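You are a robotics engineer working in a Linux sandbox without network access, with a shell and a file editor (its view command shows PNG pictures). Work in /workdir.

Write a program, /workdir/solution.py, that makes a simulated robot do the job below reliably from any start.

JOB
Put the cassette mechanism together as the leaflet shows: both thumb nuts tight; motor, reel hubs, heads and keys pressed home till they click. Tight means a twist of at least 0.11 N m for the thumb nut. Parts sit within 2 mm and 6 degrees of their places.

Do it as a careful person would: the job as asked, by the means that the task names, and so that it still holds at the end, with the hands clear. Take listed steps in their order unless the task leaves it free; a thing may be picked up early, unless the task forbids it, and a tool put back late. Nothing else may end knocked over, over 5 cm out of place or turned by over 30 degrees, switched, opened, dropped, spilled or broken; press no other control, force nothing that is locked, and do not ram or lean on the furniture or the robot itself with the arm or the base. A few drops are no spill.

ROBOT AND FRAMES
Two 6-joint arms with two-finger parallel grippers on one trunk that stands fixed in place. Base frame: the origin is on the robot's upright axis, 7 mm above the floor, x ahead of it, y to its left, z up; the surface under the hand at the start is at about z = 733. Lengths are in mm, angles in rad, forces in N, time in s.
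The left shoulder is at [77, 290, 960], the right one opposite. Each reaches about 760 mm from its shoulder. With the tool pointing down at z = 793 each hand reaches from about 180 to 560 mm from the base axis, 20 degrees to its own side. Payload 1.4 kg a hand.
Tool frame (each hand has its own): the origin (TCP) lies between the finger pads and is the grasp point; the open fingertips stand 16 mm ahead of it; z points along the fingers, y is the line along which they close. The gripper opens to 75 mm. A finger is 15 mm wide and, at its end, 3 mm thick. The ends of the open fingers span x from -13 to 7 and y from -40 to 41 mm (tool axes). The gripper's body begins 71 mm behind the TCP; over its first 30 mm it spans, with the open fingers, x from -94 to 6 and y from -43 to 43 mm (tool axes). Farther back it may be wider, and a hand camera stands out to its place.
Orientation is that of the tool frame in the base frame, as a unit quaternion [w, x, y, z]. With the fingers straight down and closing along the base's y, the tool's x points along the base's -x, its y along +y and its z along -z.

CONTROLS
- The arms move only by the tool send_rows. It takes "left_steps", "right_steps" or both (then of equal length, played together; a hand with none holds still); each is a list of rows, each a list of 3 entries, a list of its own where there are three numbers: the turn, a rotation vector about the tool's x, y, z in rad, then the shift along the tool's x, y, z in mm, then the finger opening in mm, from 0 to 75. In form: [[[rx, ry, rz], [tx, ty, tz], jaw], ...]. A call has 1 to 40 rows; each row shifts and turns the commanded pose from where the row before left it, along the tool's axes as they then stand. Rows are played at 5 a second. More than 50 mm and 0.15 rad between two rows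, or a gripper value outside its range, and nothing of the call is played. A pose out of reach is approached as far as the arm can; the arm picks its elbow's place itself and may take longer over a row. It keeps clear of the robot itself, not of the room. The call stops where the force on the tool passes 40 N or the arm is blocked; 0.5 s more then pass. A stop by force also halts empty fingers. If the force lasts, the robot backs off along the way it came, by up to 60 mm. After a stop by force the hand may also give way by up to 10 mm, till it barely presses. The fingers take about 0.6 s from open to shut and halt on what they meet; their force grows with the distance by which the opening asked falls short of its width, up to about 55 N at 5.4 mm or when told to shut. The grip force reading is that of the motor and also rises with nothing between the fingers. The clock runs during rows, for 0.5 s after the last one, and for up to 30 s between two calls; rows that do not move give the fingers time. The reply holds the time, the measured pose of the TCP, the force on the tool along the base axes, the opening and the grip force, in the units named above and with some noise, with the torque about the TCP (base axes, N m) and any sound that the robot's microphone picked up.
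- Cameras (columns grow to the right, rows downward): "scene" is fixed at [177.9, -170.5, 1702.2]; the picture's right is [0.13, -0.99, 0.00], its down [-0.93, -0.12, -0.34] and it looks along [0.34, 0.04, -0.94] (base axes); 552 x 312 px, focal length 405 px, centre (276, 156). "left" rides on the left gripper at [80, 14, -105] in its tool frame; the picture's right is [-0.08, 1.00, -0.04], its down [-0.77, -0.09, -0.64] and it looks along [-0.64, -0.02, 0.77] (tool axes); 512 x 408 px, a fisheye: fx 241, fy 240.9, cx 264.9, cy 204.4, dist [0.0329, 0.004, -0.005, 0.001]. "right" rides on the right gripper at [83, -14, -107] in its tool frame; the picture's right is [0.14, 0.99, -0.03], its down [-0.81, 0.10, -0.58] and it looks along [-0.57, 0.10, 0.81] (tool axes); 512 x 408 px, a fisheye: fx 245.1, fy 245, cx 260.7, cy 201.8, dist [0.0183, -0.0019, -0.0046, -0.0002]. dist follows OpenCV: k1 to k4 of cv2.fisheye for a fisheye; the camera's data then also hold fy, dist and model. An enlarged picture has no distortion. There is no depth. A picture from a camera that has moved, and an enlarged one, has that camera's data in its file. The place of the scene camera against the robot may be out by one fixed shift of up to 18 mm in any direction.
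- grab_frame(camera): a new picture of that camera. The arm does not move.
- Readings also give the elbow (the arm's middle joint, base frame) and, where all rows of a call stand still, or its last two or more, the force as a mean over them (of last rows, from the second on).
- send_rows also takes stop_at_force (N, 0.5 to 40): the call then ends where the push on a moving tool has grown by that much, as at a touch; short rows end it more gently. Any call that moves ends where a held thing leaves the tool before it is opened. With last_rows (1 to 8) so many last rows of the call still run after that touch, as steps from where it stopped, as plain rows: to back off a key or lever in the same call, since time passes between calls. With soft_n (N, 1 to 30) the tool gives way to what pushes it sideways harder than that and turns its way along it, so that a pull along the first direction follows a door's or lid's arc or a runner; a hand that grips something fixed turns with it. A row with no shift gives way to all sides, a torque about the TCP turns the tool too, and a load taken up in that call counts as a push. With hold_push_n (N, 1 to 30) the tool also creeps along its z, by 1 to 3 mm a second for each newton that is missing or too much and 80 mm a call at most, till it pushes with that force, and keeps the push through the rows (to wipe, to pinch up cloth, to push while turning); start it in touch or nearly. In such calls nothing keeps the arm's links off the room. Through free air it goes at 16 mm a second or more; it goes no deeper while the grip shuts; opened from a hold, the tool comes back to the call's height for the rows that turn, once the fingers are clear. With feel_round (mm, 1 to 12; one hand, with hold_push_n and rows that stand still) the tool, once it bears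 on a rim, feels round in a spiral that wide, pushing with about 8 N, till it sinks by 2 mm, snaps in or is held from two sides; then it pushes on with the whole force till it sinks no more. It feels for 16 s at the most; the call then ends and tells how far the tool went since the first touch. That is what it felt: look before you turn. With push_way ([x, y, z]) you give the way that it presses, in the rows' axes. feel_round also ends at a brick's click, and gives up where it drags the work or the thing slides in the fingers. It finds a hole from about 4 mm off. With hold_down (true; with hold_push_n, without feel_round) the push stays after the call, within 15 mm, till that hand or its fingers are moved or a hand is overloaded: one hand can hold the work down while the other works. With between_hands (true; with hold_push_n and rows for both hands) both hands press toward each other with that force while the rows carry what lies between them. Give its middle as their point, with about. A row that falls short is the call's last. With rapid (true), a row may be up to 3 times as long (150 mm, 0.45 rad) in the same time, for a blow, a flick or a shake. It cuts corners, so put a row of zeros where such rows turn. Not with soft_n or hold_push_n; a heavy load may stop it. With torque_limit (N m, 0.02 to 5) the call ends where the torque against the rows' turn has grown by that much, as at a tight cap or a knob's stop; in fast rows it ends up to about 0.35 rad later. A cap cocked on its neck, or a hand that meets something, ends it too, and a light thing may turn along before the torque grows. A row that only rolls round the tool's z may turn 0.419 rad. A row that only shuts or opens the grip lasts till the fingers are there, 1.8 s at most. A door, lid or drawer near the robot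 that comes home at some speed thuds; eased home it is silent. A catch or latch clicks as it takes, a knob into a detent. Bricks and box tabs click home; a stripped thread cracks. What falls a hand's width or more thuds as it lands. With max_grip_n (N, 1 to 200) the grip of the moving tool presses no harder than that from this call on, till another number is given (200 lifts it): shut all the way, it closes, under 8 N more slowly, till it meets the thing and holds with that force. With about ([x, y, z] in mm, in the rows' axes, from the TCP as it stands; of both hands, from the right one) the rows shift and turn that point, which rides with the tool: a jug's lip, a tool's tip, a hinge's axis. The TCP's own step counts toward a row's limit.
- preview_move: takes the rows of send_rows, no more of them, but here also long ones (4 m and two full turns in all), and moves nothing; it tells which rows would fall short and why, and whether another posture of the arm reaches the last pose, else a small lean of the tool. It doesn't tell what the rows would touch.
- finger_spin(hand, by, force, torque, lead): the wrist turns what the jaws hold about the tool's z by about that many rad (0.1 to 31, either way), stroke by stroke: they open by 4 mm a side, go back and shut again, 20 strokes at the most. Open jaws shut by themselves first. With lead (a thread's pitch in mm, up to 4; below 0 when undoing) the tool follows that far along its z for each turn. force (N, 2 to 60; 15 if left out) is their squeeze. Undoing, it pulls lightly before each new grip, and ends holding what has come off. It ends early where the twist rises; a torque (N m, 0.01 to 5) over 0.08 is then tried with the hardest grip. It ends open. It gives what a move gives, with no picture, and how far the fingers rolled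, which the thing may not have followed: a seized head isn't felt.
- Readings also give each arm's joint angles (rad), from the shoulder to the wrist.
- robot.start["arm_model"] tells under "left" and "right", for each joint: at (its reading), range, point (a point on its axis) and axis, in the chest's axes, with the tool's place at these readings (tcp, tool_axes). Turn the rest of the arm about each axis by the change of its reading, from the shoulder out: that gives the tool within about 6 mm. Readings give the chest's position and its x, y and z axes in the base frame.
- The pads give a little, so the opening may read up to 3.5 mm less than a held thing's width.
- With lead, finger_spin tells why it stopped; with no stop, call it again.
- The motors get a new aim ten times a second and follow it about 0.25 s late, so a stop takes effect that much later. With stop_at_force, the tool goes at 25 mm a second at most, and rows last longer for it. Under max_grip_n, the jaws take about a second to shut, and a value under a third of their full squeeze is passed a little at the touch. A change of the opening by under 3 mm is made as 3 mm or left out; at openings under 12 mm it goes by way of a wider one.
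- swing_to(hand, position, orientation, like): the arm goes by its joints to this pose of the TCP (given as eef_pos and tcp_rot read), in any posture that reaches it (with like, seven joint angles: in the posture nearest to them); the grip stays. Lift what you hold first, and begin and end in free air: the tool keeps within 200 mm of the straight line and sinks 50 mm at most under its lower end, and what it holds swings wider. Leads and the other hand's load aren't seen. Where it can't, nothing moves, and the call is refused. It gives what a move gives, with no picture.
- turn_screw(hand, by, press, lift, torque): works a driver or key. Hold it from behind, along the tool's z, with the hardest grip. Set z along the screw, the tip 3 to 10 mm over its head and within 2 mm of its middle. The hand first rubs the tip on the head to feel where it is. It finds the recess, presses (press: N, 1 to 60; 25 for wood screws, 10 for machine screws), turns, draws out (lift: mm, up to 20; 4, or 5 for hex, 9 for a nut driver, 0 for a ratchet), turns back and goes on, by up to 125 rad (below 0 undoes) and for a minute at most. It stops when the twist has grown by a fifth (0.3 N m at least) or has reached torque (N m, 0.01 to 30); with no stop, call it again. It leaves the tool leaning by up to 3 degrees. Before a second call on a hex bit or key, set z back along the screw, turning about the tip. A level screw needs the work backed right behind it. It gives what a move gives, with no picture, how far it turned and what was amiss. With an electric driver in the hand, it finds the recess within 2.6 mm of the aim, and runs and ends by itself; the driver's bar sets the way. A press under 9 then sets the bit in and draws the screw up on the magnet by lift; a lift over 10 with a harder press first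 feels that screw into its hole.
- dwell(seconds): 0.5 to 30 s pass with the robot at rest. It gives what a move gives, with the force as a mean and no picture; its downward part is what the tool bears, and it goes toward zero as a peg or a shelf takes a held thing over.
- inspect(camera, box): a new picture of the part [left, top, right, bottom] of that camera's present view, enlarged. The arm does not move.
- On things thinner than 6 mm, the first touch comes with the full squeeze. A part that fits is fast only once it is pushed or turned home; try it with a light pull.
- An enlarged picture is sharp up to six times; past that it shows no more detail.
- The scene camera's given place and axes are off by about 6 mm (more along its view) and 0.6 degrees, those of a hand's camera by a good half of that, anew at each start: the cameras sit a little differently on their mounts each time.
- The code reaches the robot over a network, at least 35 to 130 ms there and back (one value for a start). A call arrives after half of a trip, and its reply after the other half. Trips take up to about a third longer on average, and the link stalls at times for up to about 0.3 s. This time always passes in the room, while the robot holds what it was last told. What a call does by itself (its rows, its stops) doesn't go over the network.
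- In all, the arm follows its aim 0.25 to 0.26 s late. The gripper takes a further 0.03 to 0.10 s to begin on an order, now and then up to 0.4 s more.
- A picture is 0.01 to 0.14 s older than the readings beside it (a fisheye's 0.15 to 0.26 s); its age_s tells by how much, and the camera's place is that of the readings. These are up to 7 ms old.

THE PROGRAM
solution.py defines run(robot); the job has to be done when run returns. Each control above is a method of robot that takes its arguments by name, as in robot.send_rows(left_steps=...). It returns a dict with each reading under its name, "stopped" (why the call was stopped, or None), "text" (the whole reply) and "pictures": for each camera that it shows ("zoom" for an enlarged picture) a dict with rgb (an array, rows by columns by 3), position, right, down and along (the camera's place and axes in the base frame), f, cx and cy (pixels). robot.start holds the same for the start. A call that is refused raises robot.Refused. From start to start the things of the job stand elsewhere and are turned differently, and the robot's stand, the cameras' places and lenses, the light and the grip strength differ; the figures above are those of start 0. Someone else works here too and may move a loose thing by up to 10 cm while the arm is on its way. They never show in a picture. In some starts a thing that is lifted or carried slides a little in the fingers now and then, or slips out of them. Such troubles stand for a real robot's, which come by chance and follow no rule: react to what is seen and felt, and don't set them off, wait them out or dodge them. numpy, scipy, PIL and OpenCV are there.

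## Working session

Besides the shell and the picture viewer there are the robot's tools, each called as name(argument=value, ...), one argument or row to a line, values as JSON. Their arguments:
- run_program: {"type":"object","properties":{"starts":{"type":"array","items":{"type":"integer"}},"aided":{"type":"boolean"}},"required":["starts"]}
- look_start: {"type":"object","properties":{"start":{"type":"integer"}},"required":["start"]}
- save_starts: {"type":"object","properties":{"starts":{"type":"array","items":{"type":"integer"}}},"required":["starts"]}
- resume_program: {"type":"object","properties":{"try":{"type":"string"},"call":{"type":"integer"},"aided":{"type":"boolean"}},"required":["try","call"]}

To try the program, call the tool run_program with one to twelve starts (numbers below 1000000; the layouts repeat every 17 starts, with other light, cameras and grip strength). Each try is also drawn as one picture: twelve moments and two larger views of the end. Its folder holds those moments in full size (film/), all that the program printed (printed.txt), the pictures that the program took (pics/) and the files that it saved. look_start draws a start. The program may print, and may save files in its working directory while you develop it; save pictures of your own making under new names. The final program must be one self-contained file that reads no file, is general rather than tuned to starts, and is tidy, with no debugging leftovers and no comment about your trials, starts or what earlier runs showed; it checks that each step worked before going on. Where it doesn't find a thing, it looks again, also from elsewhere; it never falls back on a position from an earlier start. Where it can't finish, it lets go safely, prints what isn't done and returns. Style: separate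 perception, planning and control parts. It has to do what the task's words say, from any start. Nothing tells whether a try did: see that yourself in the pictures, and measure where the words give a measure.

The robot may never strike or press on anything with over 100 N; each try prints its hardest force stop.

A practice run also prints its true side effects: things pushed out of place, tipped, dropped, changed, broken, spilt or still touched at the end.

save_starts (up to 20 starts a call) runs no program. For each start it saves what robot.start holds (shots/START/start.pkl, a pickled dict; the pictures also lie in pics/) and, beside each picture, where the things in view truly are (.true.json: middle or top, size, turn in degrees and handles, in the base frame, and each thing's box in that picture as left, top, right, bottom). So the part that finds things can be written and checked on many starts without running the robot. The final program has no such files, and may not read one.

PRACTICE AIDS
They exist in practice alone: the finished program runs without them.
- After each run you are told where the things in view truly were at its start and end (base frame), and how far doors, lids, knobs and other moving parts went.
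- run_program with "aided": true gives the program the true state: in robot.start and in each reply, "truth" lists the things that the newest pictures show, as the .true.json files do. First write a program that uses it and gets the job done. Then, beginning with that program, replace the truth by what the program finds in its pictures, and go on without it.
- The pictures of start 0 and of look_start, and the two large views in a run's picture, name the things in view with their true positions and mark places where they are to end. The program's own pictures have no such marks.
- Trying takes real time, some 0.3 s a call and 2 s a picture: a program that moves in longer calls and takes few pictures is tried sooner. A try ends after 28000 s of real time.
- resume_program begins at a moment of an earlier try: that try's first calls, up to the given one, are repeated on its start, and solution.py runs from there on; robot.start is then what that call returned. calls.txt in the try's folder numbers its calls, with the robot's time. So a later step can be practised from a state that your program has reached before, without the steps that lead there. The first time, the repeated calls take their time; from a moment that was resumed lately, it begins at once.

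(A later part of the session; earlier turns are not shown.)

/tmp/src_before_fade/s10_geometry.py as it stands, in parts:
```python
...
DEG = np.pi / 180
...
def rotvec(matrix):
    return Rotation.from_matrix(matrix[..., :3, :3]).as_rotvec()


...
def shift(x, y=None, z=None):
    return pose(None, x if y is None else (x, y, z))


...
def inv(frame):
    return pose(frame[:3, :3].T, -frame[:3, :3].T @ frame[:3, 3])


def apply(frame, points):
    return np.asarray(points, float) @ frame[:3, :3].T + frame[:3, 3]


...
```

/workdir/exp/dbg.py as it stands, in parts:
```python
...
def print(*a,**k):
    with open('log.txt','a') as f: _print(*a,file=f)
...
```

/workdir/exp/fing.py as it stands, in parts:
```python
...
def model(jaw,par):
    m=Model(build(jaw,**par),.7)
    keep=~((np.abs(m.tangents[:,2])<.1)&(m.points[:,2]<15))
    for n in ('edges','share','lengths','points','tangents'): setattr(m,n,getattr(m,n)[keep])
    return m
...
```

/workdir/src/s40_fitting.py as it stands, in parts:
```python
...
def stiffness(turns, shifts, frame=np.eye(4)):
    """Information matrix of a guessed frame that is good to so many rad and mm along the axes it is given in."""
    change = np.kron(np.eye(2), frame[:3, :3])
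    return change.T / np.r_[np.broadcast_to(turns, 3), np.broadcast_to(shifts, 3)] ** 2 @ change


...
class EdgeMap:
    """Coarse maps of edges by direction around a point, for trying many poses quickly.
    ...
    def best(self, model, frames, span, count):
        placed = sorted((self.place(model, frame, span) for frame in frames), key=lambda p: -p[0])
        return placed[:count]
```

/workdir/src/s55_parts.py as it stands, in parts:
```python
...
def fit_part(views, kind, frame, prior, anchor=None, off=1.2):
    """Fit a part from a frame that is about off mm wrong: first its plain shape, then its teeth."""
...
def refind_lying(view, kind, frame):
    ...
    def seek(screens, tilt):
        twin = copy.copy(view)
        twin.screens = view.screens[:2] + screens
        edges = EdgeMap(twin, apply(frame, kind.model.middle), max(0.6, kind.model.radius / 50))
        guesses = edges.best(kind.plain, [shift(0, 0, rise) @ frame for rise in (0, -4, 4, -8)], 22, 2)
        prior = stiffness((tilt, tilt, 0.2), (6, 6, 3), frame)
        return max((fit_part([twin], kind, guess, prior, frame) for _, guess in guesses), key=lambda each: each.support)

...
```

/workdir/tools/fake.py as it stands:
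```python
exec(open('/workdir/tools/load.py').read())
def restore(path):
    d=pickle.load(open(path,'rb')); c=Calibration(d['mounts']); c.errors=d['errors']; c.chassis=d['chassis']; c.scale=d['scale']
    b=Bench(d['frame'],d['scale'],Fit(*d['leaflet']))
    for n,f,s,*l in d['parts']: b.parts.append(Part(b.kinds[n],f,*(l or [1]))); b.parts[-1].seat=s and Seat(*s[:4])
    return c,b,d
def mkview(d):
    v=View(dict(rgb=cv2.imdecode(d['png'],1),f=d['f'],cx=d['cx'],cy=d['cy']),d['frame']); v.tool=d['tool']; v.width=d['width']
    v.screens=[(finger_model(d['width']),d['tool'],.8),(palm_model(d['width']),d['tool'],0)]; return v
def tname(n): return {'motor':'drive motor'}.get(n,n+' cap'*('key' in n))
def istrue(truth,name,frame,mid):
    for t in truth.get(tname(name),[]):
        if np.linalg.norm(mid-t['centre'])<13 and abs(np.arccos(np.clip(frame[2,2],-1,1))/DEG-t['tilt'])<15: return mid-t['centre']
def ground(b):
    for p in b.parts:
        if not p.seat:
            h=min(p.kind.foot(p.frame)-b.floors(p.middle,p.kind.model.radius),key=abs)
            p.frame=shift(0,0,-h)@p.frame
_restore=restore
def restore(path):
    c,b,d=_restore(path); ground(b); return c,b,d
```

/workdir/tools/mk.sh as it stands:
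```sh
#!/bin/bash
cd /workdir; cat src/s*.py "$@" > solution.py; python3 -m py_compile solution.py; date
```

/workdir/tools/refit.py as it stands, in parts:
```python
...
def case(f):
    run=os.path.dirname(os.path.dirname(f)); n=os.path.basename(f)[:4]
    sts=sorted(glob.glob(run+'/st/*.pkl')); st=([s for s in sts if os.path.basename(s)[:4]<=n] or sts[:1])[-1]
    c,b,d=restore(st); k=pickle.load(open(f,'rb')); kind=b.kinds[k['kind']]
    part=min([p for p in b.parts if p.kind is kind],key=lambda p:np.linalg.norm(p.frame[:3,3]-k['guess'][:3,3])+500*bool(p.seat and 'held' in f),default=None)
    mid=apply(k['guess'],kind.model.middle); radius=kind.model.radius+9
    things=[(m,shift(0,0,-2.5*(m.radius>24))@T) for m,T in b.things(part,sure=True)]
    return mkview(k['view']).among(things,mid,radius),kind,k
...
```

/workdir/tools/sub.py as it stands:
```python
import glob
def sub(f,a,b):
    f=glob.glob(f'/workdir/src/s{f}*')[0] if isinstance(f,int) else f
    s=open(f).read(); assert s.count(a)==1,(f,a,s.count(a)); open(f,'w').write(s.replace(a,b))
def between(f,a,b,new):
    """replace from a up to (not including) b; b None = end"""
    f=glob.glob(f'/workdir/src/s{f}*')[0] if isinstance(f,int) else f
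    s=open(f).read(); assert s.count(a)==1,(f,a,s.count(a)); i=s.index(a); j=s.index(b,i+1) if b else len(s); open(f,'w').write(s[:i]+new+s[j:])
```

View /tmp/m.png

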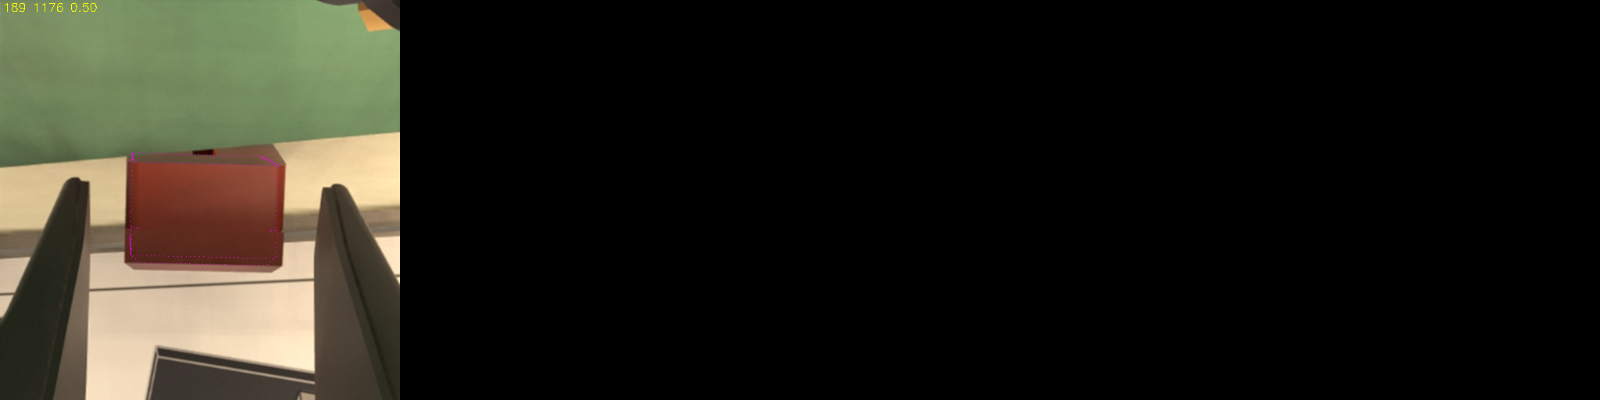

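```bash
cd /workdir && cat src/s40*.py
```

```text
# =====================================================================================
# PERCEPTION: fitting models to pictures
# =====================================================================================

Fit = namedtuple("Fit", "frame support count error information scale")


class View:
    """An undistorted picture, with the camera's frame (x right, y down, z along)."""

    def __init__(self, picture, frame):
        self.rgb = picture["rgb"]
        self.focal = picture["f"]
        self.centre = np.array([picture["cx"], picture["cy"]]) - 0.5
        self.size = np.array(self.rgb.shape[1::-1])
        self.frame = frame
        self.screens = []  # (model, frame, margin) of what may stand before the thing looked at
        self._slopes = {}

    @property
    def eye(self):
        return self.frame[:3, 3]

    def project(self, points):
        local = (np.asarray(points, float) - self.eye) @ self.frame[:3, :3]
        return local[..., :2] / np.maximum(local[..., 2:], 1e-3) * self.focal + self.centre

    def rays(self, pixels):
        flat = (np.asarray(pixels, float) - self.centre) / self.focal
        return np.concatenate([flat, np.ones_like(flat[..., :1])], -1) @ self.frame[:3, :3].T

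    def on_level(self, pixels, height):
        rays = self.rays(pixels)
        return self.eye + rays * (height - self.eye[2]) / np.minimum(rays[..., 2:], -1e-3)

    def farther(self, frame, distance):
        return shift(distance * unit(frame[:3, 3] - self.eye)) @ frame

    def shows(self, pixels, border=3):
        return ((pixels > border) & (pixels < self.size - 1 - border)).all(-1)

    def shows_well(self, points):
        """Which points are seen from near and from above, well inside the picture and clear of the fingers."""
        rays, pixels = points - self.eye, self.project(points)
        column, row = np.clip(pixels, 0, self.size - 1).astype(int).T
        return ((np.linalg.norm(rays, axis=1) < 400) & (unit(rays)[:, 2] < -0.5) & self.shows(pixels, 28)
                & (grown(self.covered(self.screens), 14)[row, column] == 0))

    def pixels_per_mm(self, point):
        return self.focal / max((point - self.eye) @ self.frame[:3, 2], 1.0)

    def among(self, things, point, radius):
        """The same view, screened by those solids of the things that may hide something near a point."""
        twin = copy.copy(self)
        twin.screens = list(self.screens)
        spot, reach = self.project(point), radius * self.pixels_per_mm(point)
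        for model, frame in things:
            near = [solid._replace(style="hidden") for solid, hull in zip(model.solids, self.hulls(model, frame))
                    if solid.style != "print" and (cv2.pointPolygonTest(hull, tuple(spot), True) > -1.3 * reach
                                                   or np.ptp(solid.low[:, 0]) > 150)]  # so wide, it may reach behind the eye
            if near:
                twin.screens.append((Model(near).scaled(model.scale), frame, 0.0))
        return twin

    def hulls(self, model, frame):
        """The outlines of a model's solids in the picture."""
        pixels = np.clip(self.project(apply(frame, model.corners)), -1e5, 1e5).round().astype(np.int32)
        return [cv2.convexHull(own) for own in np.split(pixels, np.cumsum([2 * len(s.low) for s in model.solids])[:-1])]

    def covered(self, things):
        """A mask of the pixels that the things cover."""
        mask = np.zeros(self.rgb.shape[:2], np.uint8)
        for model, frame, *_ in things:
            for hull in self.hulls(model, frame):
                cv2.fillConvexPoly(mask, hull, 1)
        return mask

    def dotted(self, pixels):
        """A mask with a dot at each of these pixels."""
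        mask = np.zeros(self.rgb.shape[:2], np.uint8)
        mask[tuple(pixels.round().astype(int).T[::-1])] = 1
        return mask

    def screened(self, points):
        hidden = np.zeros(len(points), bool)
        sight = unit(points - self.eye)
        for model, frame, margin in self.screens:
            middle = apply(frame, model.middle) - self.eye
            near = ~hidden & (middle @ middle - (sight @ middle) ** 2 < (model.radius + margin) ** 2)
            if near.any():
                back = inv(frame)
                hidden[near] = model.hides(apply(back, self.eye), apply(back, points[near]), margin)
        return hidden

    def slopes(self, blur):
        """Colour gradients along x and y, with dark tones stretched, and their noise level."""
        if blur not in self._slopes:
            tones = cv2.GaussianBlur(18 * np.sqrt(self.rgb.astype(np.float32) + 12), (0, 0), blur)
            across = cv2.Sobel(tones, cv2.CV_32F, 1, 0, scale=blur / 8)
            down = cv2.Sobel(tones, cv2.CV_32F, 0, 1, scale=blur / 8)
            noise = np.median(np.linalg.norm(across[::5, ::5], axis=2))
            self._slopes[blur] = across, down, max(noise, 0.25)
        return self._slopes[blur]

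    def edge_profiles(self, pixels, normals, steps, blur):
        """Strength, in noise levels, of edges that run square to the normals, at steps along them."""
        across, down, noise = self.slopes(blur)
        at = (pixels[:, None] + normals[:, None] * steps[:, None]).astype(np.float32)
        gx, gy = (cv2.remap(g, at[..., 0], at[..., 1], cv2.INTER_LINEAR) for g in (across, down))
        nx, ny = normals.astype(np.float32).T[:, :, None, None]
        square = ((gx * nx + gy * ny) ** 2).sum(2)
        askew = ((gy * nx - gx * ny) ** 2).sum(2)
        return np.sqrt(square) * (square / (square + askew + 1e-9)) ** 2 / noise


def grown(mask, radius):
    return cv2.dilate(mask, cv2.getStructuringElement(cv2.MORPH_ELLIPSE, (2 * round(radius) + 1,) * 2))


def outline(view, model, frame, most=None):
    """Visible edge points of a model: their numbers, pixels, picture normals and lengths (px)."""
    chosen = model.visible_edges(apply(inv(frame), view.eye), most)
    points = apply(frame, model.points[chosen])
    pixels = view.project(points)
    keep = view.shows(pixels)
    keep[keep] = ~view.screened(points[keep])
    chosen, points, pixels = chosen[keep], points[keep], pixels[keep]
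    run = (view.project(points + 0.01 * model.tangents[chosen] @ frame[:3, :3].T) - pixels) * 100
    return chosen, pixels, unit(run)[:, ::-1] * (1, -1), np.linalg.norm(run, axis=1) * model.lengths[chosen]


def nearest_edges(view, pixels, normals, reach):
    """Offset along each normal to the likeliest edge within reach, and the belief in it (0..1)."""
    blur = 0.9 if reach < 7 else 1.6
    steps = np.linspace(-reach - 1, reach + 1, 2 * int(min(reach + 4, 30)) + 1)
    profile = view.edge_profiles(pixels, normals, steps, blur)
    before, here, after = profile[:, :-2], profile[:, 1:-1], profile[:, 2:]
    belief = here ** 2 / (here ** 2 + 16) * ((here >= before) & (here > after) & (here > 2))
    best = (belief * here ** 0.15 * np.exp(-1.5 * (steps[1:-1] / reach) ** 2)).argmax(1)
    pick = np.arange(len(pixels)), best
    bend = np.minimum(before[pick] - 2 * here[pick] + after[pick], -1e-6)
    return steps[best + 1] + 0.5 * (before[pick] - after[pick]) / bend * (steps[1] - steps[0]), belief[pick]


def stiffness(turns, shifts, frame=np.eye(4)):
    """Information matrix of a guessed frame that is good to so many rad and mm along the axes it is given in."""
    change = np.kron(np.eye(2), frame[:3, :3])
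    return change.T / np.r_[np.broadcast_to(turns, 3), np.broadcast_to(shifts, 3)] ** 2 @ change


def edge_equations(view, model, frame, reach, most):
    """For each edge point: how a step [turn, shift, growth] moves it, its offset, belief and weight."""
    chosen, pixels, normals, lengths = outline(view, model, frame, most)
    if len(chosen) < 3:
        return np.zeros((0, 7)), np.zeros(0), np.zeros(0), np.zeros(0)
    offsets, belief = nearest_edges(view, pixels, normals, reach)
    relative = inv(view.frame) @ frame
    own = model.points[chosen]
    local = apply(relative, own)
    pull = np.c_[normals, -(normals * local[:, :2]).sum(1) / local[:, 2]] * (view.focal / local[:, 2:])
    pull = pull @ relative[:3, :3]
    rows = np.c_[np.cross(own, pull), pull, (own * pull).sum(1)]
    return rows, np.where(belief > 0, offsets, 0), belief, np.minimum(lengths / 4, 1)


def fit(views, model, frame, prior, reaches=(8, 5, 3, 2, 2), anchor=None, most=700, resize=False):
    """Pull a model's edges onto those of the views; prior ties the pose to the anchor."""
    anchor = frame if anchor is None else anchor
    tie = np.zeros((7, 7))
    tie[:6, :6], tie[6, 6] = prior, 1e2 if resize else 1e14
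    scale, result = 1.0, Fit(frame, 0.0, 0, 9.0, prior, 1.0)
    for reach in reaches:
        sized = model.scaled(scale) if resize else model
        rows, offsets, belief, size = (np.concatenate(column) for column in zip(
            *[edge_equations(view, sized, frame, reach, most) for view in views]))
        if len(rows) < 12:
            return result._replace(support=0.0)
        back = np.r_[step_between(frame, anchor), 0]
        step = np.zeros(7)
        for width in np.array([0.8, 0.5, 0.3, 0.25]) * reach:
            weight = belief * size / (1 + ((offsets - rows @ step) / width) ** 2) ** 2 / (0.4 * reach) ** 2
            information = (rows.T * weight) @ rows + tie
            step = np.linalg.solve(information, (rows.T * weight) @ offsets + tie @ back)
        frame, scale = nudge(frame, step), scale * (1 + step[6])
        left = offsets - rows @ step
        agree = belief * size * np.exp(-0.5 * (left / 1.2) ** 2)
        result = Fit(frame, agree.sum() / size.sum(), agree.sum(),
                     np.sqrt((agree * left ** 2).sum() / (agree.sum() + 1e-9)), information[:6, :6], scale)
    return result


class EdgeMap:
    """Coarse maps of edges by direction around a point, for trying many poses quickly.
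    Poses are shifted on their level, or else across the view."""

    DIRECTIONS, SIZE = 12, 192

    def __init__(self, view, point, cell, level=True):
        self.view, self.level = view, level
        self.pitch = max(1.0, cell * view.pixels_per_mm(point))
        self.corner = view.project(point) - self.pitch * self.SIZE / 2
        across, down, noise = view.slopes(0.9 if self.pitch < 2.5 else 1.6)
        xx, xy, yy = (across * across).sum(2), (across * down).sum(2), (down * down).sum(2)
        strength = (xx + yy) / (xx + yy + 30 * noise ** 2)
        grow = np.ones((int(self.pitch * 1.5) | 1,) * 2, np.uint8)
        grid = np.c_[np.eye(2) * self.pitch, self.corner]
        maps = []
        for angle in np.arange(self.DIRECTIONS) * np.pi / self.DIRECTIONS:
            c, s = float(np.cos(angle)), float(np.sin(angle))
            share = (c * c * xx + 2 * c * s * xy + s * s * yy) / (xx + yy + 1e-6)
            coarse = cv2.warpAffine(cv2.dilate(strength * cv2.pow(share, 6), grow), grid, (self.SIZE,) * 2,
                                    flags=cv2.WARP_INVERSE_MAP | cv2.INTER_LINEAR)
            maps.append(cv2.GaussianBlur(coarse, (0, 0), 0.8))
        self.maps = np.array(maps)
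        self.maps -= 0.5 * self.maps.mean(0)

    def place(self, model, frame, span):
        """The best shift of a model by up to span cells: (score, shifted frame)."""
        _, pixels, normals, lengths = outline(self.view, model, frame, 260)
        cells = np.round((pixels - self.corner) / self.pitch).astype(int) - span
        usable = ((cells >= 0) & (cells < self.SIZE - 2 * span)).all(1)
        if usable.sum() < 15:
            return -1.0, frame
        direction = np.round(heading(normals.T) / np.pi * self.DIRECTIONS).astype(int) % self.DIRECTIONS
        windows = np.lib.stride_tricks.sliding_window_view(self.maps, (2 * span + 1,) * 2, (1, 2))
        in_sight = len(pixels) / len(model.visible_edges(apply(inv(frame), self.view.eye), 260))
        weights = (min(1, 2 * in_sight) * lengths[usable] / lengths.sum()).astype(np.float32)
        scores = np.tensordot(weights, windows[direction[usable], cells[usable, 1], cells[usable, 0]], 1)
        row, column = np.unravel_index(scores.argmax(), scores.shape)
        middle = apply(frame, model.middle)
        aim = self.view.project(middle) + self.pitch * np.array([column - span, row - span])
        ray, normal = self.view.rays(aim), EZ if self.level else middle - self.view.eye
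        target = self.view.eye + ray * ((middle - self.view.eye) @ normal) / (ray @ normal)
        return scores.max(), shift(target - middle) @ frame

    def best(self, model, frames, span, count):
        placed = sorted((self.place(model, frame, span) for frame in frames), key=lambda p: -p[0])
        return placed[:count]
```

```bash
cd /workdir && cat > /tmp/a.py <<'EOF'
import sys
sys.argv=sys.argv[:1]
src=open('/workdir/tools/refit.py').read().split("if __name__")[0]
exec(src)
v,kind,k=case('runs/048_start189/dump/1176_refind_lying.pkl')
frame=k['guess']
def seek(screens,tilt):
    twin = copy.copy(v)
    twin.screens = v.screens[:2] + screens
    edges = EdgeMap(twin, apply(frame, kind.model.middle), max(0.6, kind.model.radius / 50))
    guesses = edges.best(kind.plain, [shift(0, 0, rise) @ frame for rise in (0, -4, 4, -8)], 22, 4)
    prior = stiffness((tilt, tilt, 0.2), (6, 6, 3), frame)
    for s,g in guesses:
        r=fit_part([twin], kind, g, prior, frame)
        print('  ',round(s,2),(g-frame)[:3,3],'->',round(r.support,2),round(r.count),(r.frame-frame)[:3,3],rotvec(r.frame@inv(frame))/DEG)
for name,s in (('screens',v.screens[2:]),('none',[])):
    for tilt in (0.04,1e-4):
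        print(name,tilt); seek(s,tilt)
print('old',(k['got']-frame)[:3,3],rotvec(k['got']@inv(frame))/DEG)
EOF
python3 /tmp/a.py; cat /tmp/i.py; grep -n "record" runs/048_start189/log.txt | head -30
```

```text
screens 0.04
   0.68 [31.3 -5.8 -8. ] -> 0.5 103 [14.6 -3.1 -3.7] [-1.8 -5.5 -1.2]
   0.64 [14.2 -2.7 -4. ] -> 0.49 98 [12.4 -1.8 -3.6] [ 0.6 -2.8  5.1]
   0.62 [-0.  0.  0.] -> 0.78 157 [ 1.8 -0.2 -0.7] [-0.1 -1.2  1.1]
   0.59 [-16.4   3.1   4. ] -> 0.47 96 [-6.7  1.9  1.9] [-0.2 -1.4  0.6]
screens 0.0001
   0.68 [31.3 -5.8 -8. ] -> 0.43 86 [20.  -3.5 -4.6] [-0. -0. -0.]
   0.64 [14.2 -2.7 -4. ] -> 0.49 107 [ 9.8 -2.5 -3.4] [-0.   0.  -0.9]
   0.62 [-0.  0.  0.] -> 0.75 152 [ 1.2 -0.2 -0.7] [-0.  -0.   0.1]
   0.59 [-16.4   3.1   4. ] -> 0.44 91 [-7.5  2.   1.9] [0.  0.  0.1]
none 0.04
   0.65 [31.3 -5.8 -8. ] -> 0.5 103 [14.6 -3.1 -3.7] [-1.8 -5.5 -1.2]
   0.63 [14.2 -2.7 -4. ] -> 0.49 98 [12.4 -1.8 -3.6] [ 0.6 -2.8  5.1]
   0.62 [-0.  0.  0.] -> 0.78 157 [ 1.8 -0.2 -0.7] [-0.1 -1.2  1.1]
   0.59 [-16.4   3.1   4. ] -> 0.47 96 [-6.7  1.9  1.9] [-0.2 -1.4  0.6]
none 0.0001
   0.65 [31.3 -5.8 -8. ] -> 0.43 86 [20.  -3.5 -4.6] [-0. -0. -0.]
   0.63 [14.2 -2.7 -4. ] -> 0.49 107 [ 9.8 -2.5 -3.4] [-0.   0.  -0.9]
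   0.62 [-0.  0.  0.] -> 0.75 152 [ 1.2 -0.2 -0.7] [-0.  -0.   0.1]
   0.59 [-16.4   3.1   4. ] -> 0.44 91 [-7.5  2.   1.9] [0.  0.  0.1]
old [ 2.4 -0.2 -0.7] [-0.  -2.3  2.2]
__name__='x'
exec(open('/workdir/tools/refit.py').read())
import multiprocessing as mp
def job(f):
    v,kind,k,r=redo(f); d=(r.frame-k['got'])[:3,3]
    old=fit([v],kind.model,k['got'],stiffness(1e-4,1e-3),(2,))
    return f,kind.name,old.support,r.support,d,(k['got']-k['guess'])[:3,3]
F=sorted(glob.glob('runs/04[89]*/dump/*refind_lying.pkl'))
for x in map(job,F[int(sys.argv[1])::2]):
    if np.linalg.norm(x[4])>.8 or x[3]<.5: print(x[0][5:17],x[0][23:27],x[1],round(x[2],2),round(x[3],2),x[4],x[5],flush=True)
print(len(F))
2:#53 t=107 cpu=12 order ['record key', 'wind key', 'play key', 'stop key'] 0.9460798426043165
20:#74 t=143 cpu=37   spot [598. -75. 749.] record key 0.81 up [-0.49 -0.03  0.87] (array([ 5.52, -0.38, -0.84]), 30)
862:#1167 t=2206 cpu=349 ===== 17 record key
863:#1167 t=2206 cpu=372 PLAN record key [593.4  -57.44 742.38] ('right', np.float64(18.9), np.float64(28.9), 'cost', np.float64(2.7), 'tilt', 38, (array([315., 135., 763.]), 52))
874:record key: the record key isn't where it was; trying again
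875:#1183 t=2262 cpu=377   spot [603. -61. 750.] record key 0.76 up [-0.44  0.    0.9 ] (array([ 4.97, -0.43, -1.46]), 26)
876:#1183 t=2262 cpu=400 PLAN record key [596.14 -57.73 741.58] ('left', np.float64(18.9), np.float64(28.9), 'cost', np.float64(2.9), 'tilt', 34, (array([335., -73., 764.]), 45))
879:#1190 t=2306 cpu=403   spot [618. -57. 751.] record key 0.72 up [-0.44 -0.    0.9 ] (array([16.29, -2.35, -1.15]), 26)
880:#1190 t=2306 cpu=428 PLAN record key [607.46 -59.7  741.89] ('right', np.float64(18.9), np.float64(28.9), 'cost', np.float64(4.9), 'tilt', 34, (array([322.,  62., 764.]), 37))
897:#1215 t=2385 cpu=429   spot [328.  72. 752.] record key 0.75 up [ 0. -0.  1.] (array([ 3.01, -1.42, -0.87]), 0)
898:#1215 t=2385 cpu=429 PLAN record key [327.    68.55 745.49] ('left', np.float64(18.9), np.float64(28.9), 'cost', np.float64(0.9), 'tilt', 0, None)
939:record key: fitted
```

```bash
cd /workdir && python3 - <<'EOF'
exec(open('tools/sub.py').read())
sub(55,"for rise in (0, -4, 4, -8)], 22, 2)","for rise in (0, -4, 4, -8)], 22, 4)")
EOF
export OMP_NUM_THREADS=1 OPENBLAS_NUM_THREADS=1
(timeout 560 python3 /tmp/i.py 0 > /tmp/i0b.txt 2>&1 &) ; timeout 560 python3 /tmp/i.py 1 > /tmp/i1b.txt 2>&1; sleep 8; cat /tmp/i0b.txt /tmp/i1b.txt | sort | cut -c1-150
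```

```text
048_start173 0122 reel gear 0.04 0.06 [0. 0. 0.] [ 7.8 16.4  1.9]
048_start173 1584 erase head 0.58 0.83 [-0.  -3.3  1.3] [-0.4  2.2 -0.8]
048_start175 0229 flywheel 0.03 0.05 [ 2.6 -8.8  4.2] [13.3 -2.7  0.8]
048_start177 0303 motor 0.81 0.83 [ 0.4  0.8 -0.7] [-1.9  1.2  0.4]
048_start177 0851 erase head 0.69 0.82 [-0.1  1.5  0.5] [ 0.1 -2.9 -0.3]
048_start178 0577 reel hub 0.25 0.81 [-0.   1.2  2.2] [0.6 2.5 1.2]
048_start178 0580 reel hub 0.0 0.63 [-0.7  5.   8.8] [ 0.7 -5.  -8. ]
048_start178 0894 wind key 0.63 0.82 [ 0.8  3.3 -4.8] [-2.3 -4.2  5.3]
048_start180 0634 erase head 0.65 0.85 [-0.3 -3.7  1.5] [ 0.5  1.2 -0.5]
048_start180 0679 play head 0.03 0.04 [0. 0. 0.] [-10.5 -10.2   0.2]
048_start180 0736 play head 0.62 0.91 [ 0.5 -1.2  0.2] [ 0.  -0.9  0.2]
048_start189 0861 erase head 0.69 0.86 [ 0.  -0.5  1. ] [ 0.5 -0.5 -1.4]
048_start189 1172 record key 0.8 0.79 [-1.1  1.3  0.6] [-0.9 -2.7  5. ]
048_start189 1178 record key 0.63 0.74 [-2.1  0.7 -0.1] [ 2.3 -0.7  0.2]
048_start189 1180 record key 0.47 0.6 [-10.9   2.3   1.1] [12.8 -2.3 -0.6]
048_start189 1195 record key 0.57 0.74 [-10.2   1.9   5. ] [-7.8 -0.7  3. ]
049_start179 0427 thumb nut 0.07 0.07 [-0.5 -0.2 -1.1] [ 8.3 -3.5  1.3]
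049_start179 0665 erase head 0.7 0.86 [ 0.9 -3.4  1.8] [ 0.5  2.1 -1.6]
049_start183 0244 motor 0.84 0.86 [ 1.1 -0.  -0.9] [1.5 0.2 2.5]
049_start186 0645 reel hub 0.33 0.4 [0. 0. 0.] [ 8.6  4.3 -1.6]
049_start186 0660 reel hub 0.35 0.6 [  8.6 -11.6  -0. ] [-4.6 11.3  2.6]
049_start186 0887 pinch roller 0.41 0.74 [0.5 0.2 0.9] [8.4 0.7 6. ]
049_start186 0953 pinch roller 0.41 0.74 [0.5 0.  1.1] [6.6 3.6 5.9]
049_start186 0968 pinch roller 0.24 0.42 [-1.7 -0.8  1.4] [4.7 1.4 0.7]
049_start186 0978 pinch roller 0.44 0.75 [-5.7  3.1  2.4] [12.9 -0.8  4.2]
049_start187 0702 erase head 0.52 0.77 [ 0.6 -1.4  1.1] [-0.7 -0.3 -0.4]
049_start224 0220 motor 0.05 0.05 [0. 0. 0.] [14.6  9.3  1.9]
1092
1092
```

```bash
cd /workdir && tools/mk.sh exp/dbg.py exp/e16.py && python3 -c "import ast;ast.parse(open('solution.py').read())" && wc solution.py && cat exp/e16.py | head -80
```

```text
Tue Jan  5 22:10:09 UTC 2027
  2928  17937 154520 solution.py
@wrap_m(Step,'_carry')
def _(old,s,*p):
    s.carries=getattr(s,'carries',0)+1
    if s.carries>11: raise RuntimeError('too many carries')
    old(s,*p)
@wrap_m(Step,'fetch_early')
def _(old,s,p):
    say('===== EARLY',p.kind.name); save(s.station,ORDER,'plan'); old(s,p)
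@wrap_m(Calibration,'solve')
def _(old,s):
    old(s); pickle.dump(dict(mounts=s.given_mounts,sightings=[(x.hand,tuple(x.posture),x.seen) for x in s.sightings],fingers=s.finger_fits,chassis=s.chassis,scale=s.scale,errors=s.errors),open('calib.pkl','wb'))
_run=run
def run(robot):
    global SPY
    try:
        if robot.start['time']<1:
            SPY=Spy(robot); _run(SPY)
        else:
            S,order=begin(robot)
            try:
                for s in SEATS:
                    if not any(p.seat is s and (p.fast or p.kind.hold=='loose') for p in S.bench.parts): Step(S,s).complete()
            except Setback as e: print('Stopped',e)
            S.withdraw()
    except Exception: say(traceback.format_exc())
    say('END'); _print(*[l.strip()[:150] for l in open('log.txt') if 'trying again' in l or 'Stopped' in l or 'Error' in l or 'END' in l][-8:],sep='\n')
@wrap_m(Step,'_recover')
def _(old,s,e):
    if not isinstance(e,Setback): say('ODD Error',traceback.format_exc())
    old(s,e)
```

run_program(
  starts=[220,241,204,206,213,186],
  aided=true,
)

```text
start 220: the program ran to its end; ended at 2497 s after 1180 calls; force stops 0; side effects: none; picture: runs/051_start220/film.png
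truly, at the start (base frame, mm): flywheel middle [442.0, -128.0, 746.0], turned -107.0 degrees; idler gear middle [564.0, 146.0, 746.0], turned 164.0 degrees; cam gear middle [394.0, 74.0, 746.0], turned 105.0 degrees; reel gear middle [324.0, 31.0, 746.0], turned -131.0 degrees; reel gear middle [422.0, 365.0, 746.0], turned 60.0 degrees; deck plate middle [310.0, 130.0, 754.0], turned 128.0 degrees; drive motor middle [438.0, -20.0, 754.0], turned -104.0 degrees; thumb nut middle [649.0, -303.0, 745.0], turned -98.0 degrees; reel hub middle [678.0, -5.0, 747.0], turned -179.0 degrees; thumb nut middle [644.0, -372.0, 736.0], turned -19.0 degrees; reel hub middle [557.0, -261.0, 747.0], turned 135.0 degrees; play head middle [333.0, 181.0, 745.0], turned 98.0 degrees; erase head middle [638.0, -145.0, 744.0], turned 170.0 degrees; record key cap middle [726.0, -203.0, 746.0], turned 178.0 degrees; play key cap middle [747.0, -78.0, 746.0], turned 26.0 degrees; wind key cap middle [496.0, -157.0, 746.0], turned 108.0 degrees
truly, at the end (base frame, mm): flywheel middle [577.0, -27.0, 754.0], turned -67.0 degrees; idler gear middle [574.0, 10.0, 754.0], turned 139.0 degrees; cam gear middle [506.0, 69.0, 754.0], turned 158.0 degrees; reel gear middle [565.0, 36.0, 754.0], turned -129.0 degrees; reel gear middle [539.0, 69.0, 754.0], turned -150.0 degrees; deck plate middle [546.0, 52.0, 766.0], turned -52.0 degrees; pinch roller middle [530.0, -2.0, 760.0], turned 64.0 degrees; drive motor middle [623.0, -6.0, 762.0], turned -125.0 degrees; thumb nut middle [524.0, 100.0, 769.0], turned 128.0 degrees; reel hub middle [565.0, 36.0, 771.0], turned -170.0 degrees; thumb nut middle [595.0, 24.0, 769.0], turned -117.0 degrees; reel hub middle [539.0, 69.0, 771.0],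 turned 172.0 degrees; play head middle [512.0, 21.0, 758.0], turned -52.0 degrees; erase head middle [494.0, 44.0, 759.0], turned -50.0 degrees; record key cap middle [458.0, 35.0, 757.0], turned -52.0 degrees; play key cap middle [475.0, 14.0, 757.0], turned -52.0 degrees
#1180 t=2497 cpu=640 END

start 241: the program ran to its end; ended at 93 s after 47 calls; force stops 0; side effects: none; picture: runs/051_start241/film.png
truly, at the start (base frame, mm): flywheel middle [426.0, 77.0, 745.0], turned -76.0 degrees; idler gear middle [326.0, 203.0, 741.0], turned 140.0 degrees; cam gear middle [438.0, 200.0, 737.0], turned -157.0 degrees; reel gear middle [408.0, 22.0, 745.0], turned -90.0 degrees; reel gear middle [527.0, 110.0, 745.0], turned -93.0 degrees; deck plate middle [311.0, 86.0, 753.0], turned 73.0 degrees; pinch roller middle [178.0, -142.0, 737.0], turned -94.0 degrees; drive motor middle [267.0, -122.0, 753.0], turned -158.0 degrees; thumb nut middle [356.0, -36.0, 745.0], turned -104.0 degrees; reel hub middle [234.0, -499.0, 738.0], turned 31.0 degrees; thumb nut middle [281.0, -513.0, 736.0], turned 161.0 degrees; play head middle [214.0, -190.0, 745.0], turned 167.0 degrees; erase head middle [197.0, -488.0, 735.0], turned -35.0 degrees; record key cap middle [207.0, -408.0, 746.0], turned 115.0 degrees; wind key cap middle [401.0, -306.0, 746.0], turned -49.0 degrees; play key cap middle [403.0, -373.0, 746.0], turned -145.0 degrees
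truly, at the end (base frame, mm): flywheel middle [426.0, 77.0, 745.0], turned -76.0 degrees; idler gear middle [326.0, 203.0, 741.0], turned 140.0 degrees; cam gear middle [438.0, 200.0, 737.0], turned -157.0 degrees; reel gear middle [408.0, 22.0, 745.0], turned -90.0 degrees; reel gear middle [527.0, 110.0, 745.0], turned -93.0 degrees; deck plate middle [311.0, 86.0, 753.0], turned 73.0 degrees; pinch roller middle [178.0, -142.0, 737.0], turned -94.0 degrees; drive motor middle [267.0, -122.0, 753.0], turned -158.0 degrees; thumb nut middle [356.0, -36.0, 745.0], turned -104.0 degrees; reel hub middle [234.0, -499.0, 738.0], turned 31.0 degrees; thumb nut middle [281.0, -513.0, 736.0], turned 161.0 degrees; play head middle [214.0, -190.0, 745.0], turned 167.0 degrees; erase head middle [197.0, -488.0, 735.0], turned -35.0 degrees; record key cap middle [207.0, -408.0, 746.0], turned 115.0 degrees; wind key cap middle [401.0, -306.0, 746.0], turned -49.0 degrees; play key cap middle [403.0, -373.0, 746.0], turned -145.0 degrees
Stopped: the right camera can't make out the chassis and its own fingers. Not done: all parts.
#47 t=93 cpu=12 END

start 204: the program ran to its end; ended at 1866 s after 910 calls; force stops 0; side effects: none; picture: runs/051_start204/film.png
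truly, at the start (base frame, mm): flywheel middle [533.0, 22.0, 748.0], turned -99.0 degrees; idler gear middle [393.0, -320.0, 748.0], turned -163.0 degrees; cam gear middle [615.0, 214.0, 748.0], turned -29.0 degrees; reel gear middle [399.0, 223.0, 748.0], turned -168.0 degrees; reel gear middle [608.0, 130.0, 748.0], turned -8.0 degrees; deck plate middle [415.0, 109.0, 755.0], turned 91.0 degrees; pinch roller middle [493.0, -437.0, 747.0], turned -122.0 degrees; drive motor middle [344.0, 61.0, 750.0], turned -54.0 degrees; thumb nut middle [428.0, -25.0, 747.0], turned 99.0 degrees; thumb nut middle [398.0, -389.0, 747.0], turned 2.0 degrees; reel hub middle [473.0, -471.0, 740.0], turned -107.0 degrees; play head middle [624.0, -77.0, 747.0], turned -178.0 degrees; erase head middle [588.0, -223.0, 746.0], turned -142.0 degrees; record key cap middle [387.0, -249.0, 748.0], turned 7.0 degrees; wind key cap middle [502.0, -300.0, 748.0], turned -79.0 degrees; play key cap middle [348.0, -42.0, 740.0], turned 159.0 degrees
truly, at the end (base frame, mm): flywheel middle [527.0, -165.0, 755.0], turned -96.0 degrees; idler gear middle [546.0, -135.0, 755.0], turned -164.0 degrees; cam gear middle [529.0, -51.0, 755.0], turned -42.0 degrees; reel gear middle [555.0, -109.0, 755.0], turned 163.0 degrees; reel gear middle [554.0, -70.0, 755.0], turned -8.0 degrees; deck plate middle [550.0, -86.0, 767.0], turned -89.0 degrees; pinch roller middle [507.0, -119.0, 761.0], turned -92.0 degrees; drive motor middle [575.0, -175.0, 762.0], turned -124.0 degrees; thumb nut middle [561.0, -37.0, 769.0], turned 63.0 degrees; reel hub middle [555.0, -109.0, 771.0], turned 16.0 degrees; thumb nut middle [570.0, -136.0, 769.0], turned -35.0 degrees; reel hub middle [554.0,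 -70.0, 771.0], turned -91.0 degrees; play head middle [506.0, -91.0, 759.0], turned -88.0 degrees; erase head middle [505.0, -63.0, 760.0], turned -88.0 degrees; record key cap middle [473.0, -48.0, 758.0], turned 91.0 degrees; wind key cap middle [474.0, -75.0, 758.0], turned -89.0 degrees
#910 t=1866 cpu=438 END

start 206: the program ran to its end; ended at 2187 s after 1033 calls; force stops 0; side effects: none; picture: runs/051_start206/film.png
truly, at the start (base frame, mm): flywheel middle [333.0, -33.0, 753.0], turned 58.0 degrees; idler gear middle [478.0, 299.0, 753.0], turned -18.0 degrees; cam gear middle [426.0, 377.0, 753.0], turned -168.0 degrees; reel gear middle [308.0, 342.0, 753.0], turned 23.0 degrees; reel gear middle [465.0, 176.0, 753.0], turned -111.0 degrees; deck plate middle [319.0, 239.0, 761.0], turned 100.0 degrees; pinch roller middle [273.0, 7.0, 743.0], turned -54.0 degrees; drive motor middle [304.0, 75.0, 760.0], turned 91.0 degrees; thumb nut middle [614.0, -307.0, 744.0], turned -7.0 degrees; reel hub middle [350.0, -276.0, 754.0], turned 4.0 degrees; thumb nut middle [295.0, -146.0, 744.0], turned -103.0 degrees; reel hub middle [601.0, -247.0, 754.0], turned -19.0 degrees; play head middle [331.0, -337.0, 744.0], turned -87.0 degrees; erase head middle [419.0, -149.0, 751.0], turned 80.0 degrees; record key cap middle [591.0, -58.0, 749.0], turned -21.0 degrees; wind key cap middle [307.0, -217.0, 748.0], turned -76.0 degrees
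truly, at the end (base frame, mm): flywheel middle [454.0, -14.0, 760.0], turned 50.0 degrees; idler gear middle [470.0, 18.0, 760.0], turned 28.0 degrees; cam gear middle [443.0, 99.0, 760.0], turned -95.0 degrees; reel gear middle [476.0, 44.0, 760.0], turned 60.0 degrees; reel gear middle [470.0, 83.0, 760.0], turned 163.0 degrees; deck plate middle [468.0, 66.0, 772.0], turned -82.0 degrees; pinch roller middle [428.0, 29.0, 767.0], turned 119.0 degrees; drive motor middle [503.0, -19.0, 768.0], turned 67.0 degrees; thumb nut middle [473.0, 116.0, 775.0], turned 63.0 degrees; reel hub middle [475.0, 44.0, 776.0], turned 22.0 degrees; thumb nut middle [494.0, 19.0, 775.0], turned 76.0 degrees; reel hub middle [470.0, 83.0, 776.0], turned 21.0 degrees; play head middle [424.0, 57.0, 765.0], turned -81.0 degrees; erase head middle [421.0, 85.0, 765.0], turned -82.0 degrees; record key cap middle [387.0, 95.0, 763.0], turned 97.0 degrees; wind key cap middle [391.0, 69.0, 763.0], turned -83.0 degrees
motor: the motor isn't where it was; trying again
thumb nut: the left arm was stopped: out of reach; trying again
wind key: the wind key isn't where it was; trying again
#1033 t=2187 cpu=531 END

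start 213: the program ran to its end; ended at 1836 s after 911 calls; force stops 0; side effects: none; picture: runs/051_start213/film.png
truly, at the start (base frame, mm): flywheel middle [365.0, 261.0, 748.0], turned 91.0 degrees; idler gear middle [308.0, -5.0, 748.0], turned -72.0 degrees; cam gear middle [461.0, 278.0, 748.0], turned 144.0 degrees; reel gear middle [174.0, 424.0, 740.0], turned -119.0 degrees; reel gear middle [322.0, 338.0, 748.0], turned -39.0 degrees; deck plate middle [260.0, 298.0, 756.0], turned -83.0 degrees; drive motor middle [184.0, 320.0, 747.0], turned -66.0 degrees; thumb nut middle [305.0, 28.0, 748.0], turned -112.0 degrees; reel hub middle [297.0, -192.0, 749.0], turned 139.0 degrees; thumb nut middle [424.0, 266.0, 748.0], turned -4.0 degrees; reel hub middle [326.0, -228.0, 749.0], turned -107.0 degrees; play head middle [288.0, -84.0, 748.0], turned -65.0 degrees; erase head middle [348.0, -282.0, 738.0], turned 146.0 degrees; record key cap middle [235.0, -67.0, 745.0], turned 19.0 degrees; play key cap middle [276.0, 173.0, 749.0], turned 87.0 degrees; wind key cap middle [353.0, -148.0, 749.0], turned -12.0 degrees
truly, at the end (base frame, mm): flywheel middle [399.0, 35.0, 756.0], turned -21.0 degrees; idler gear middle [415.0, 67.0, 756.0], turned -29.0 degrees; cam gear middle [390.0, 150.0, 756.0], turned 151.0 degrees; reel gear middle [417.0, 133.0, 756.0], turned -141.0 degrees; deck plate middle [414.0, 116.0, 768.0], turned -83.0 degrees; pinch roller middle [374.0, 79.0, 762.0], turned -167.0 degrees; drive motor middle [448.0, 29.0, 763.0], turned 180.0 degrees; thumb nut middle [440.0, 68.0, 770.0], turned 162.0 degrees; reel hub middle [417.0, 133.0, 772.0], turned 6.0 degrees; thumb nut middle [420.0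, 167.0, 770.0], turned 148.0 degrees; reel hub middle [422.0, 93.0, 772.0], turned 95.0 degrees; play head middle [371.0, 107.0, 760.0], turned -82.0 degrees; erase head middle [367.0, 135.0, 760.0], turned -83.0 degrees; record key cap middle [334.0, 147.0, 759.0], turned 97.0 degrees; play key cap middle [337.0, 121.0, 759.0], turned -83.0 degrees; wind key cap middle [340.0, 94.0, 759.0], turned -84.0 degrees
thumb nut: the thumb nut isn't where it was; trying again
#911 t=1836 cpu=339 END

start 186: the program ran to its end; ended at 2413 s after 1128 calls; force stops 0; side effects: none; picture: runs/051_start186/film.png
truly, at the start (base frame, mm): flywheel middle [442.0, -128.0, 746.0], turned -107.0 degrees; idler gear middle [564.0, 146.0, 746.0], turned 164.0 degrees; cam gear middle [394.0, 74.0, 746.0], turned 105.0 degrees; reel gear middle [324.0, 31.0, 746.0], turned -131.0 degrees; reel gear middle [422.0, 365.0, 746.0], turned 60.0 degrees; deck plate middle [310.0, 129.0, 754.0], turned 128.0 degrees; drive motor middle [438.0, -20.0, 754.0], turned -104.0 degrees; thumb nut middle [649.0, -303.0, 745.0], turned -98.0 degrees; reel hub middle [678.0, -5.0, 747.0], turned -179.0 degrees; thumb nut middle [644.0, -372.0, 736.0], turned -19.0 degrees; reel hub middle [557.0, -261.0, 747.0], turned 135.0 degrees; play head middle [333.0, 181.0, 745.0], turned 98.0 degrees; erase head middle [638.0, -145.0, 744.0], turned 170.0 degrees; record key cap middle [726.0, -203.0, 746.0], turned 178.0 degrees; play key cap middle [747.0, -79.0, 746.0], turned 26.0 degrees; wind key cap middle [496.0, -157.0, 746.0], turned 108.0 degrees
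truly, at the end (base frame, mm): flywheel middle [577.0, -28.0, 754.0], turned -52.0 degrees; idler gear middle [574.0, 9.0, 754.0], turned 155.0 degrees; cam gear middle [506.0, 68.0, 754.0], turned 151.0 degrees; reel gear middle [565.0, 36.0, 754.0], turned -122.0 degrees; reel gear middle [539.0, 69.0, 754.0], turned -149.0 degrees; deck plate middle [547.0, 51.0, 766.0], turned -52.0 degrees; pinch roller middle [530.0, -2.0, 760.0], turned 73.0 degrees; drive motor middle [624.0, -6.0, 762.0], turned -96.0 degrees; thumb nut middle [524.0, 100.0, 769.0], turned 128.0 degrees; reel hub middle [565.0, 36.0, 771.0], turned -142.0 degrees; thumb nut middle [595.0, 24.0, 769.0], turned -137.0 degrees; reel hub middle [539.0, 69.0, 771.0], turned 155.0 degrees; play head middle [512.0, 21.0, 758.0], turned -52.0 degrees; erase head middle [494.0, 44.0, 758.0], turned -52.0 degrees; record key cap middle [458.0, 35.0, 757.0], turned -52.0 degrees; play key cap middle [475.0, 14.0, 757.0], turned -52.0 degrees
play key: the play key can't be made out in the fingers; trying again
#1128 t=2413 cpu=643 END
```

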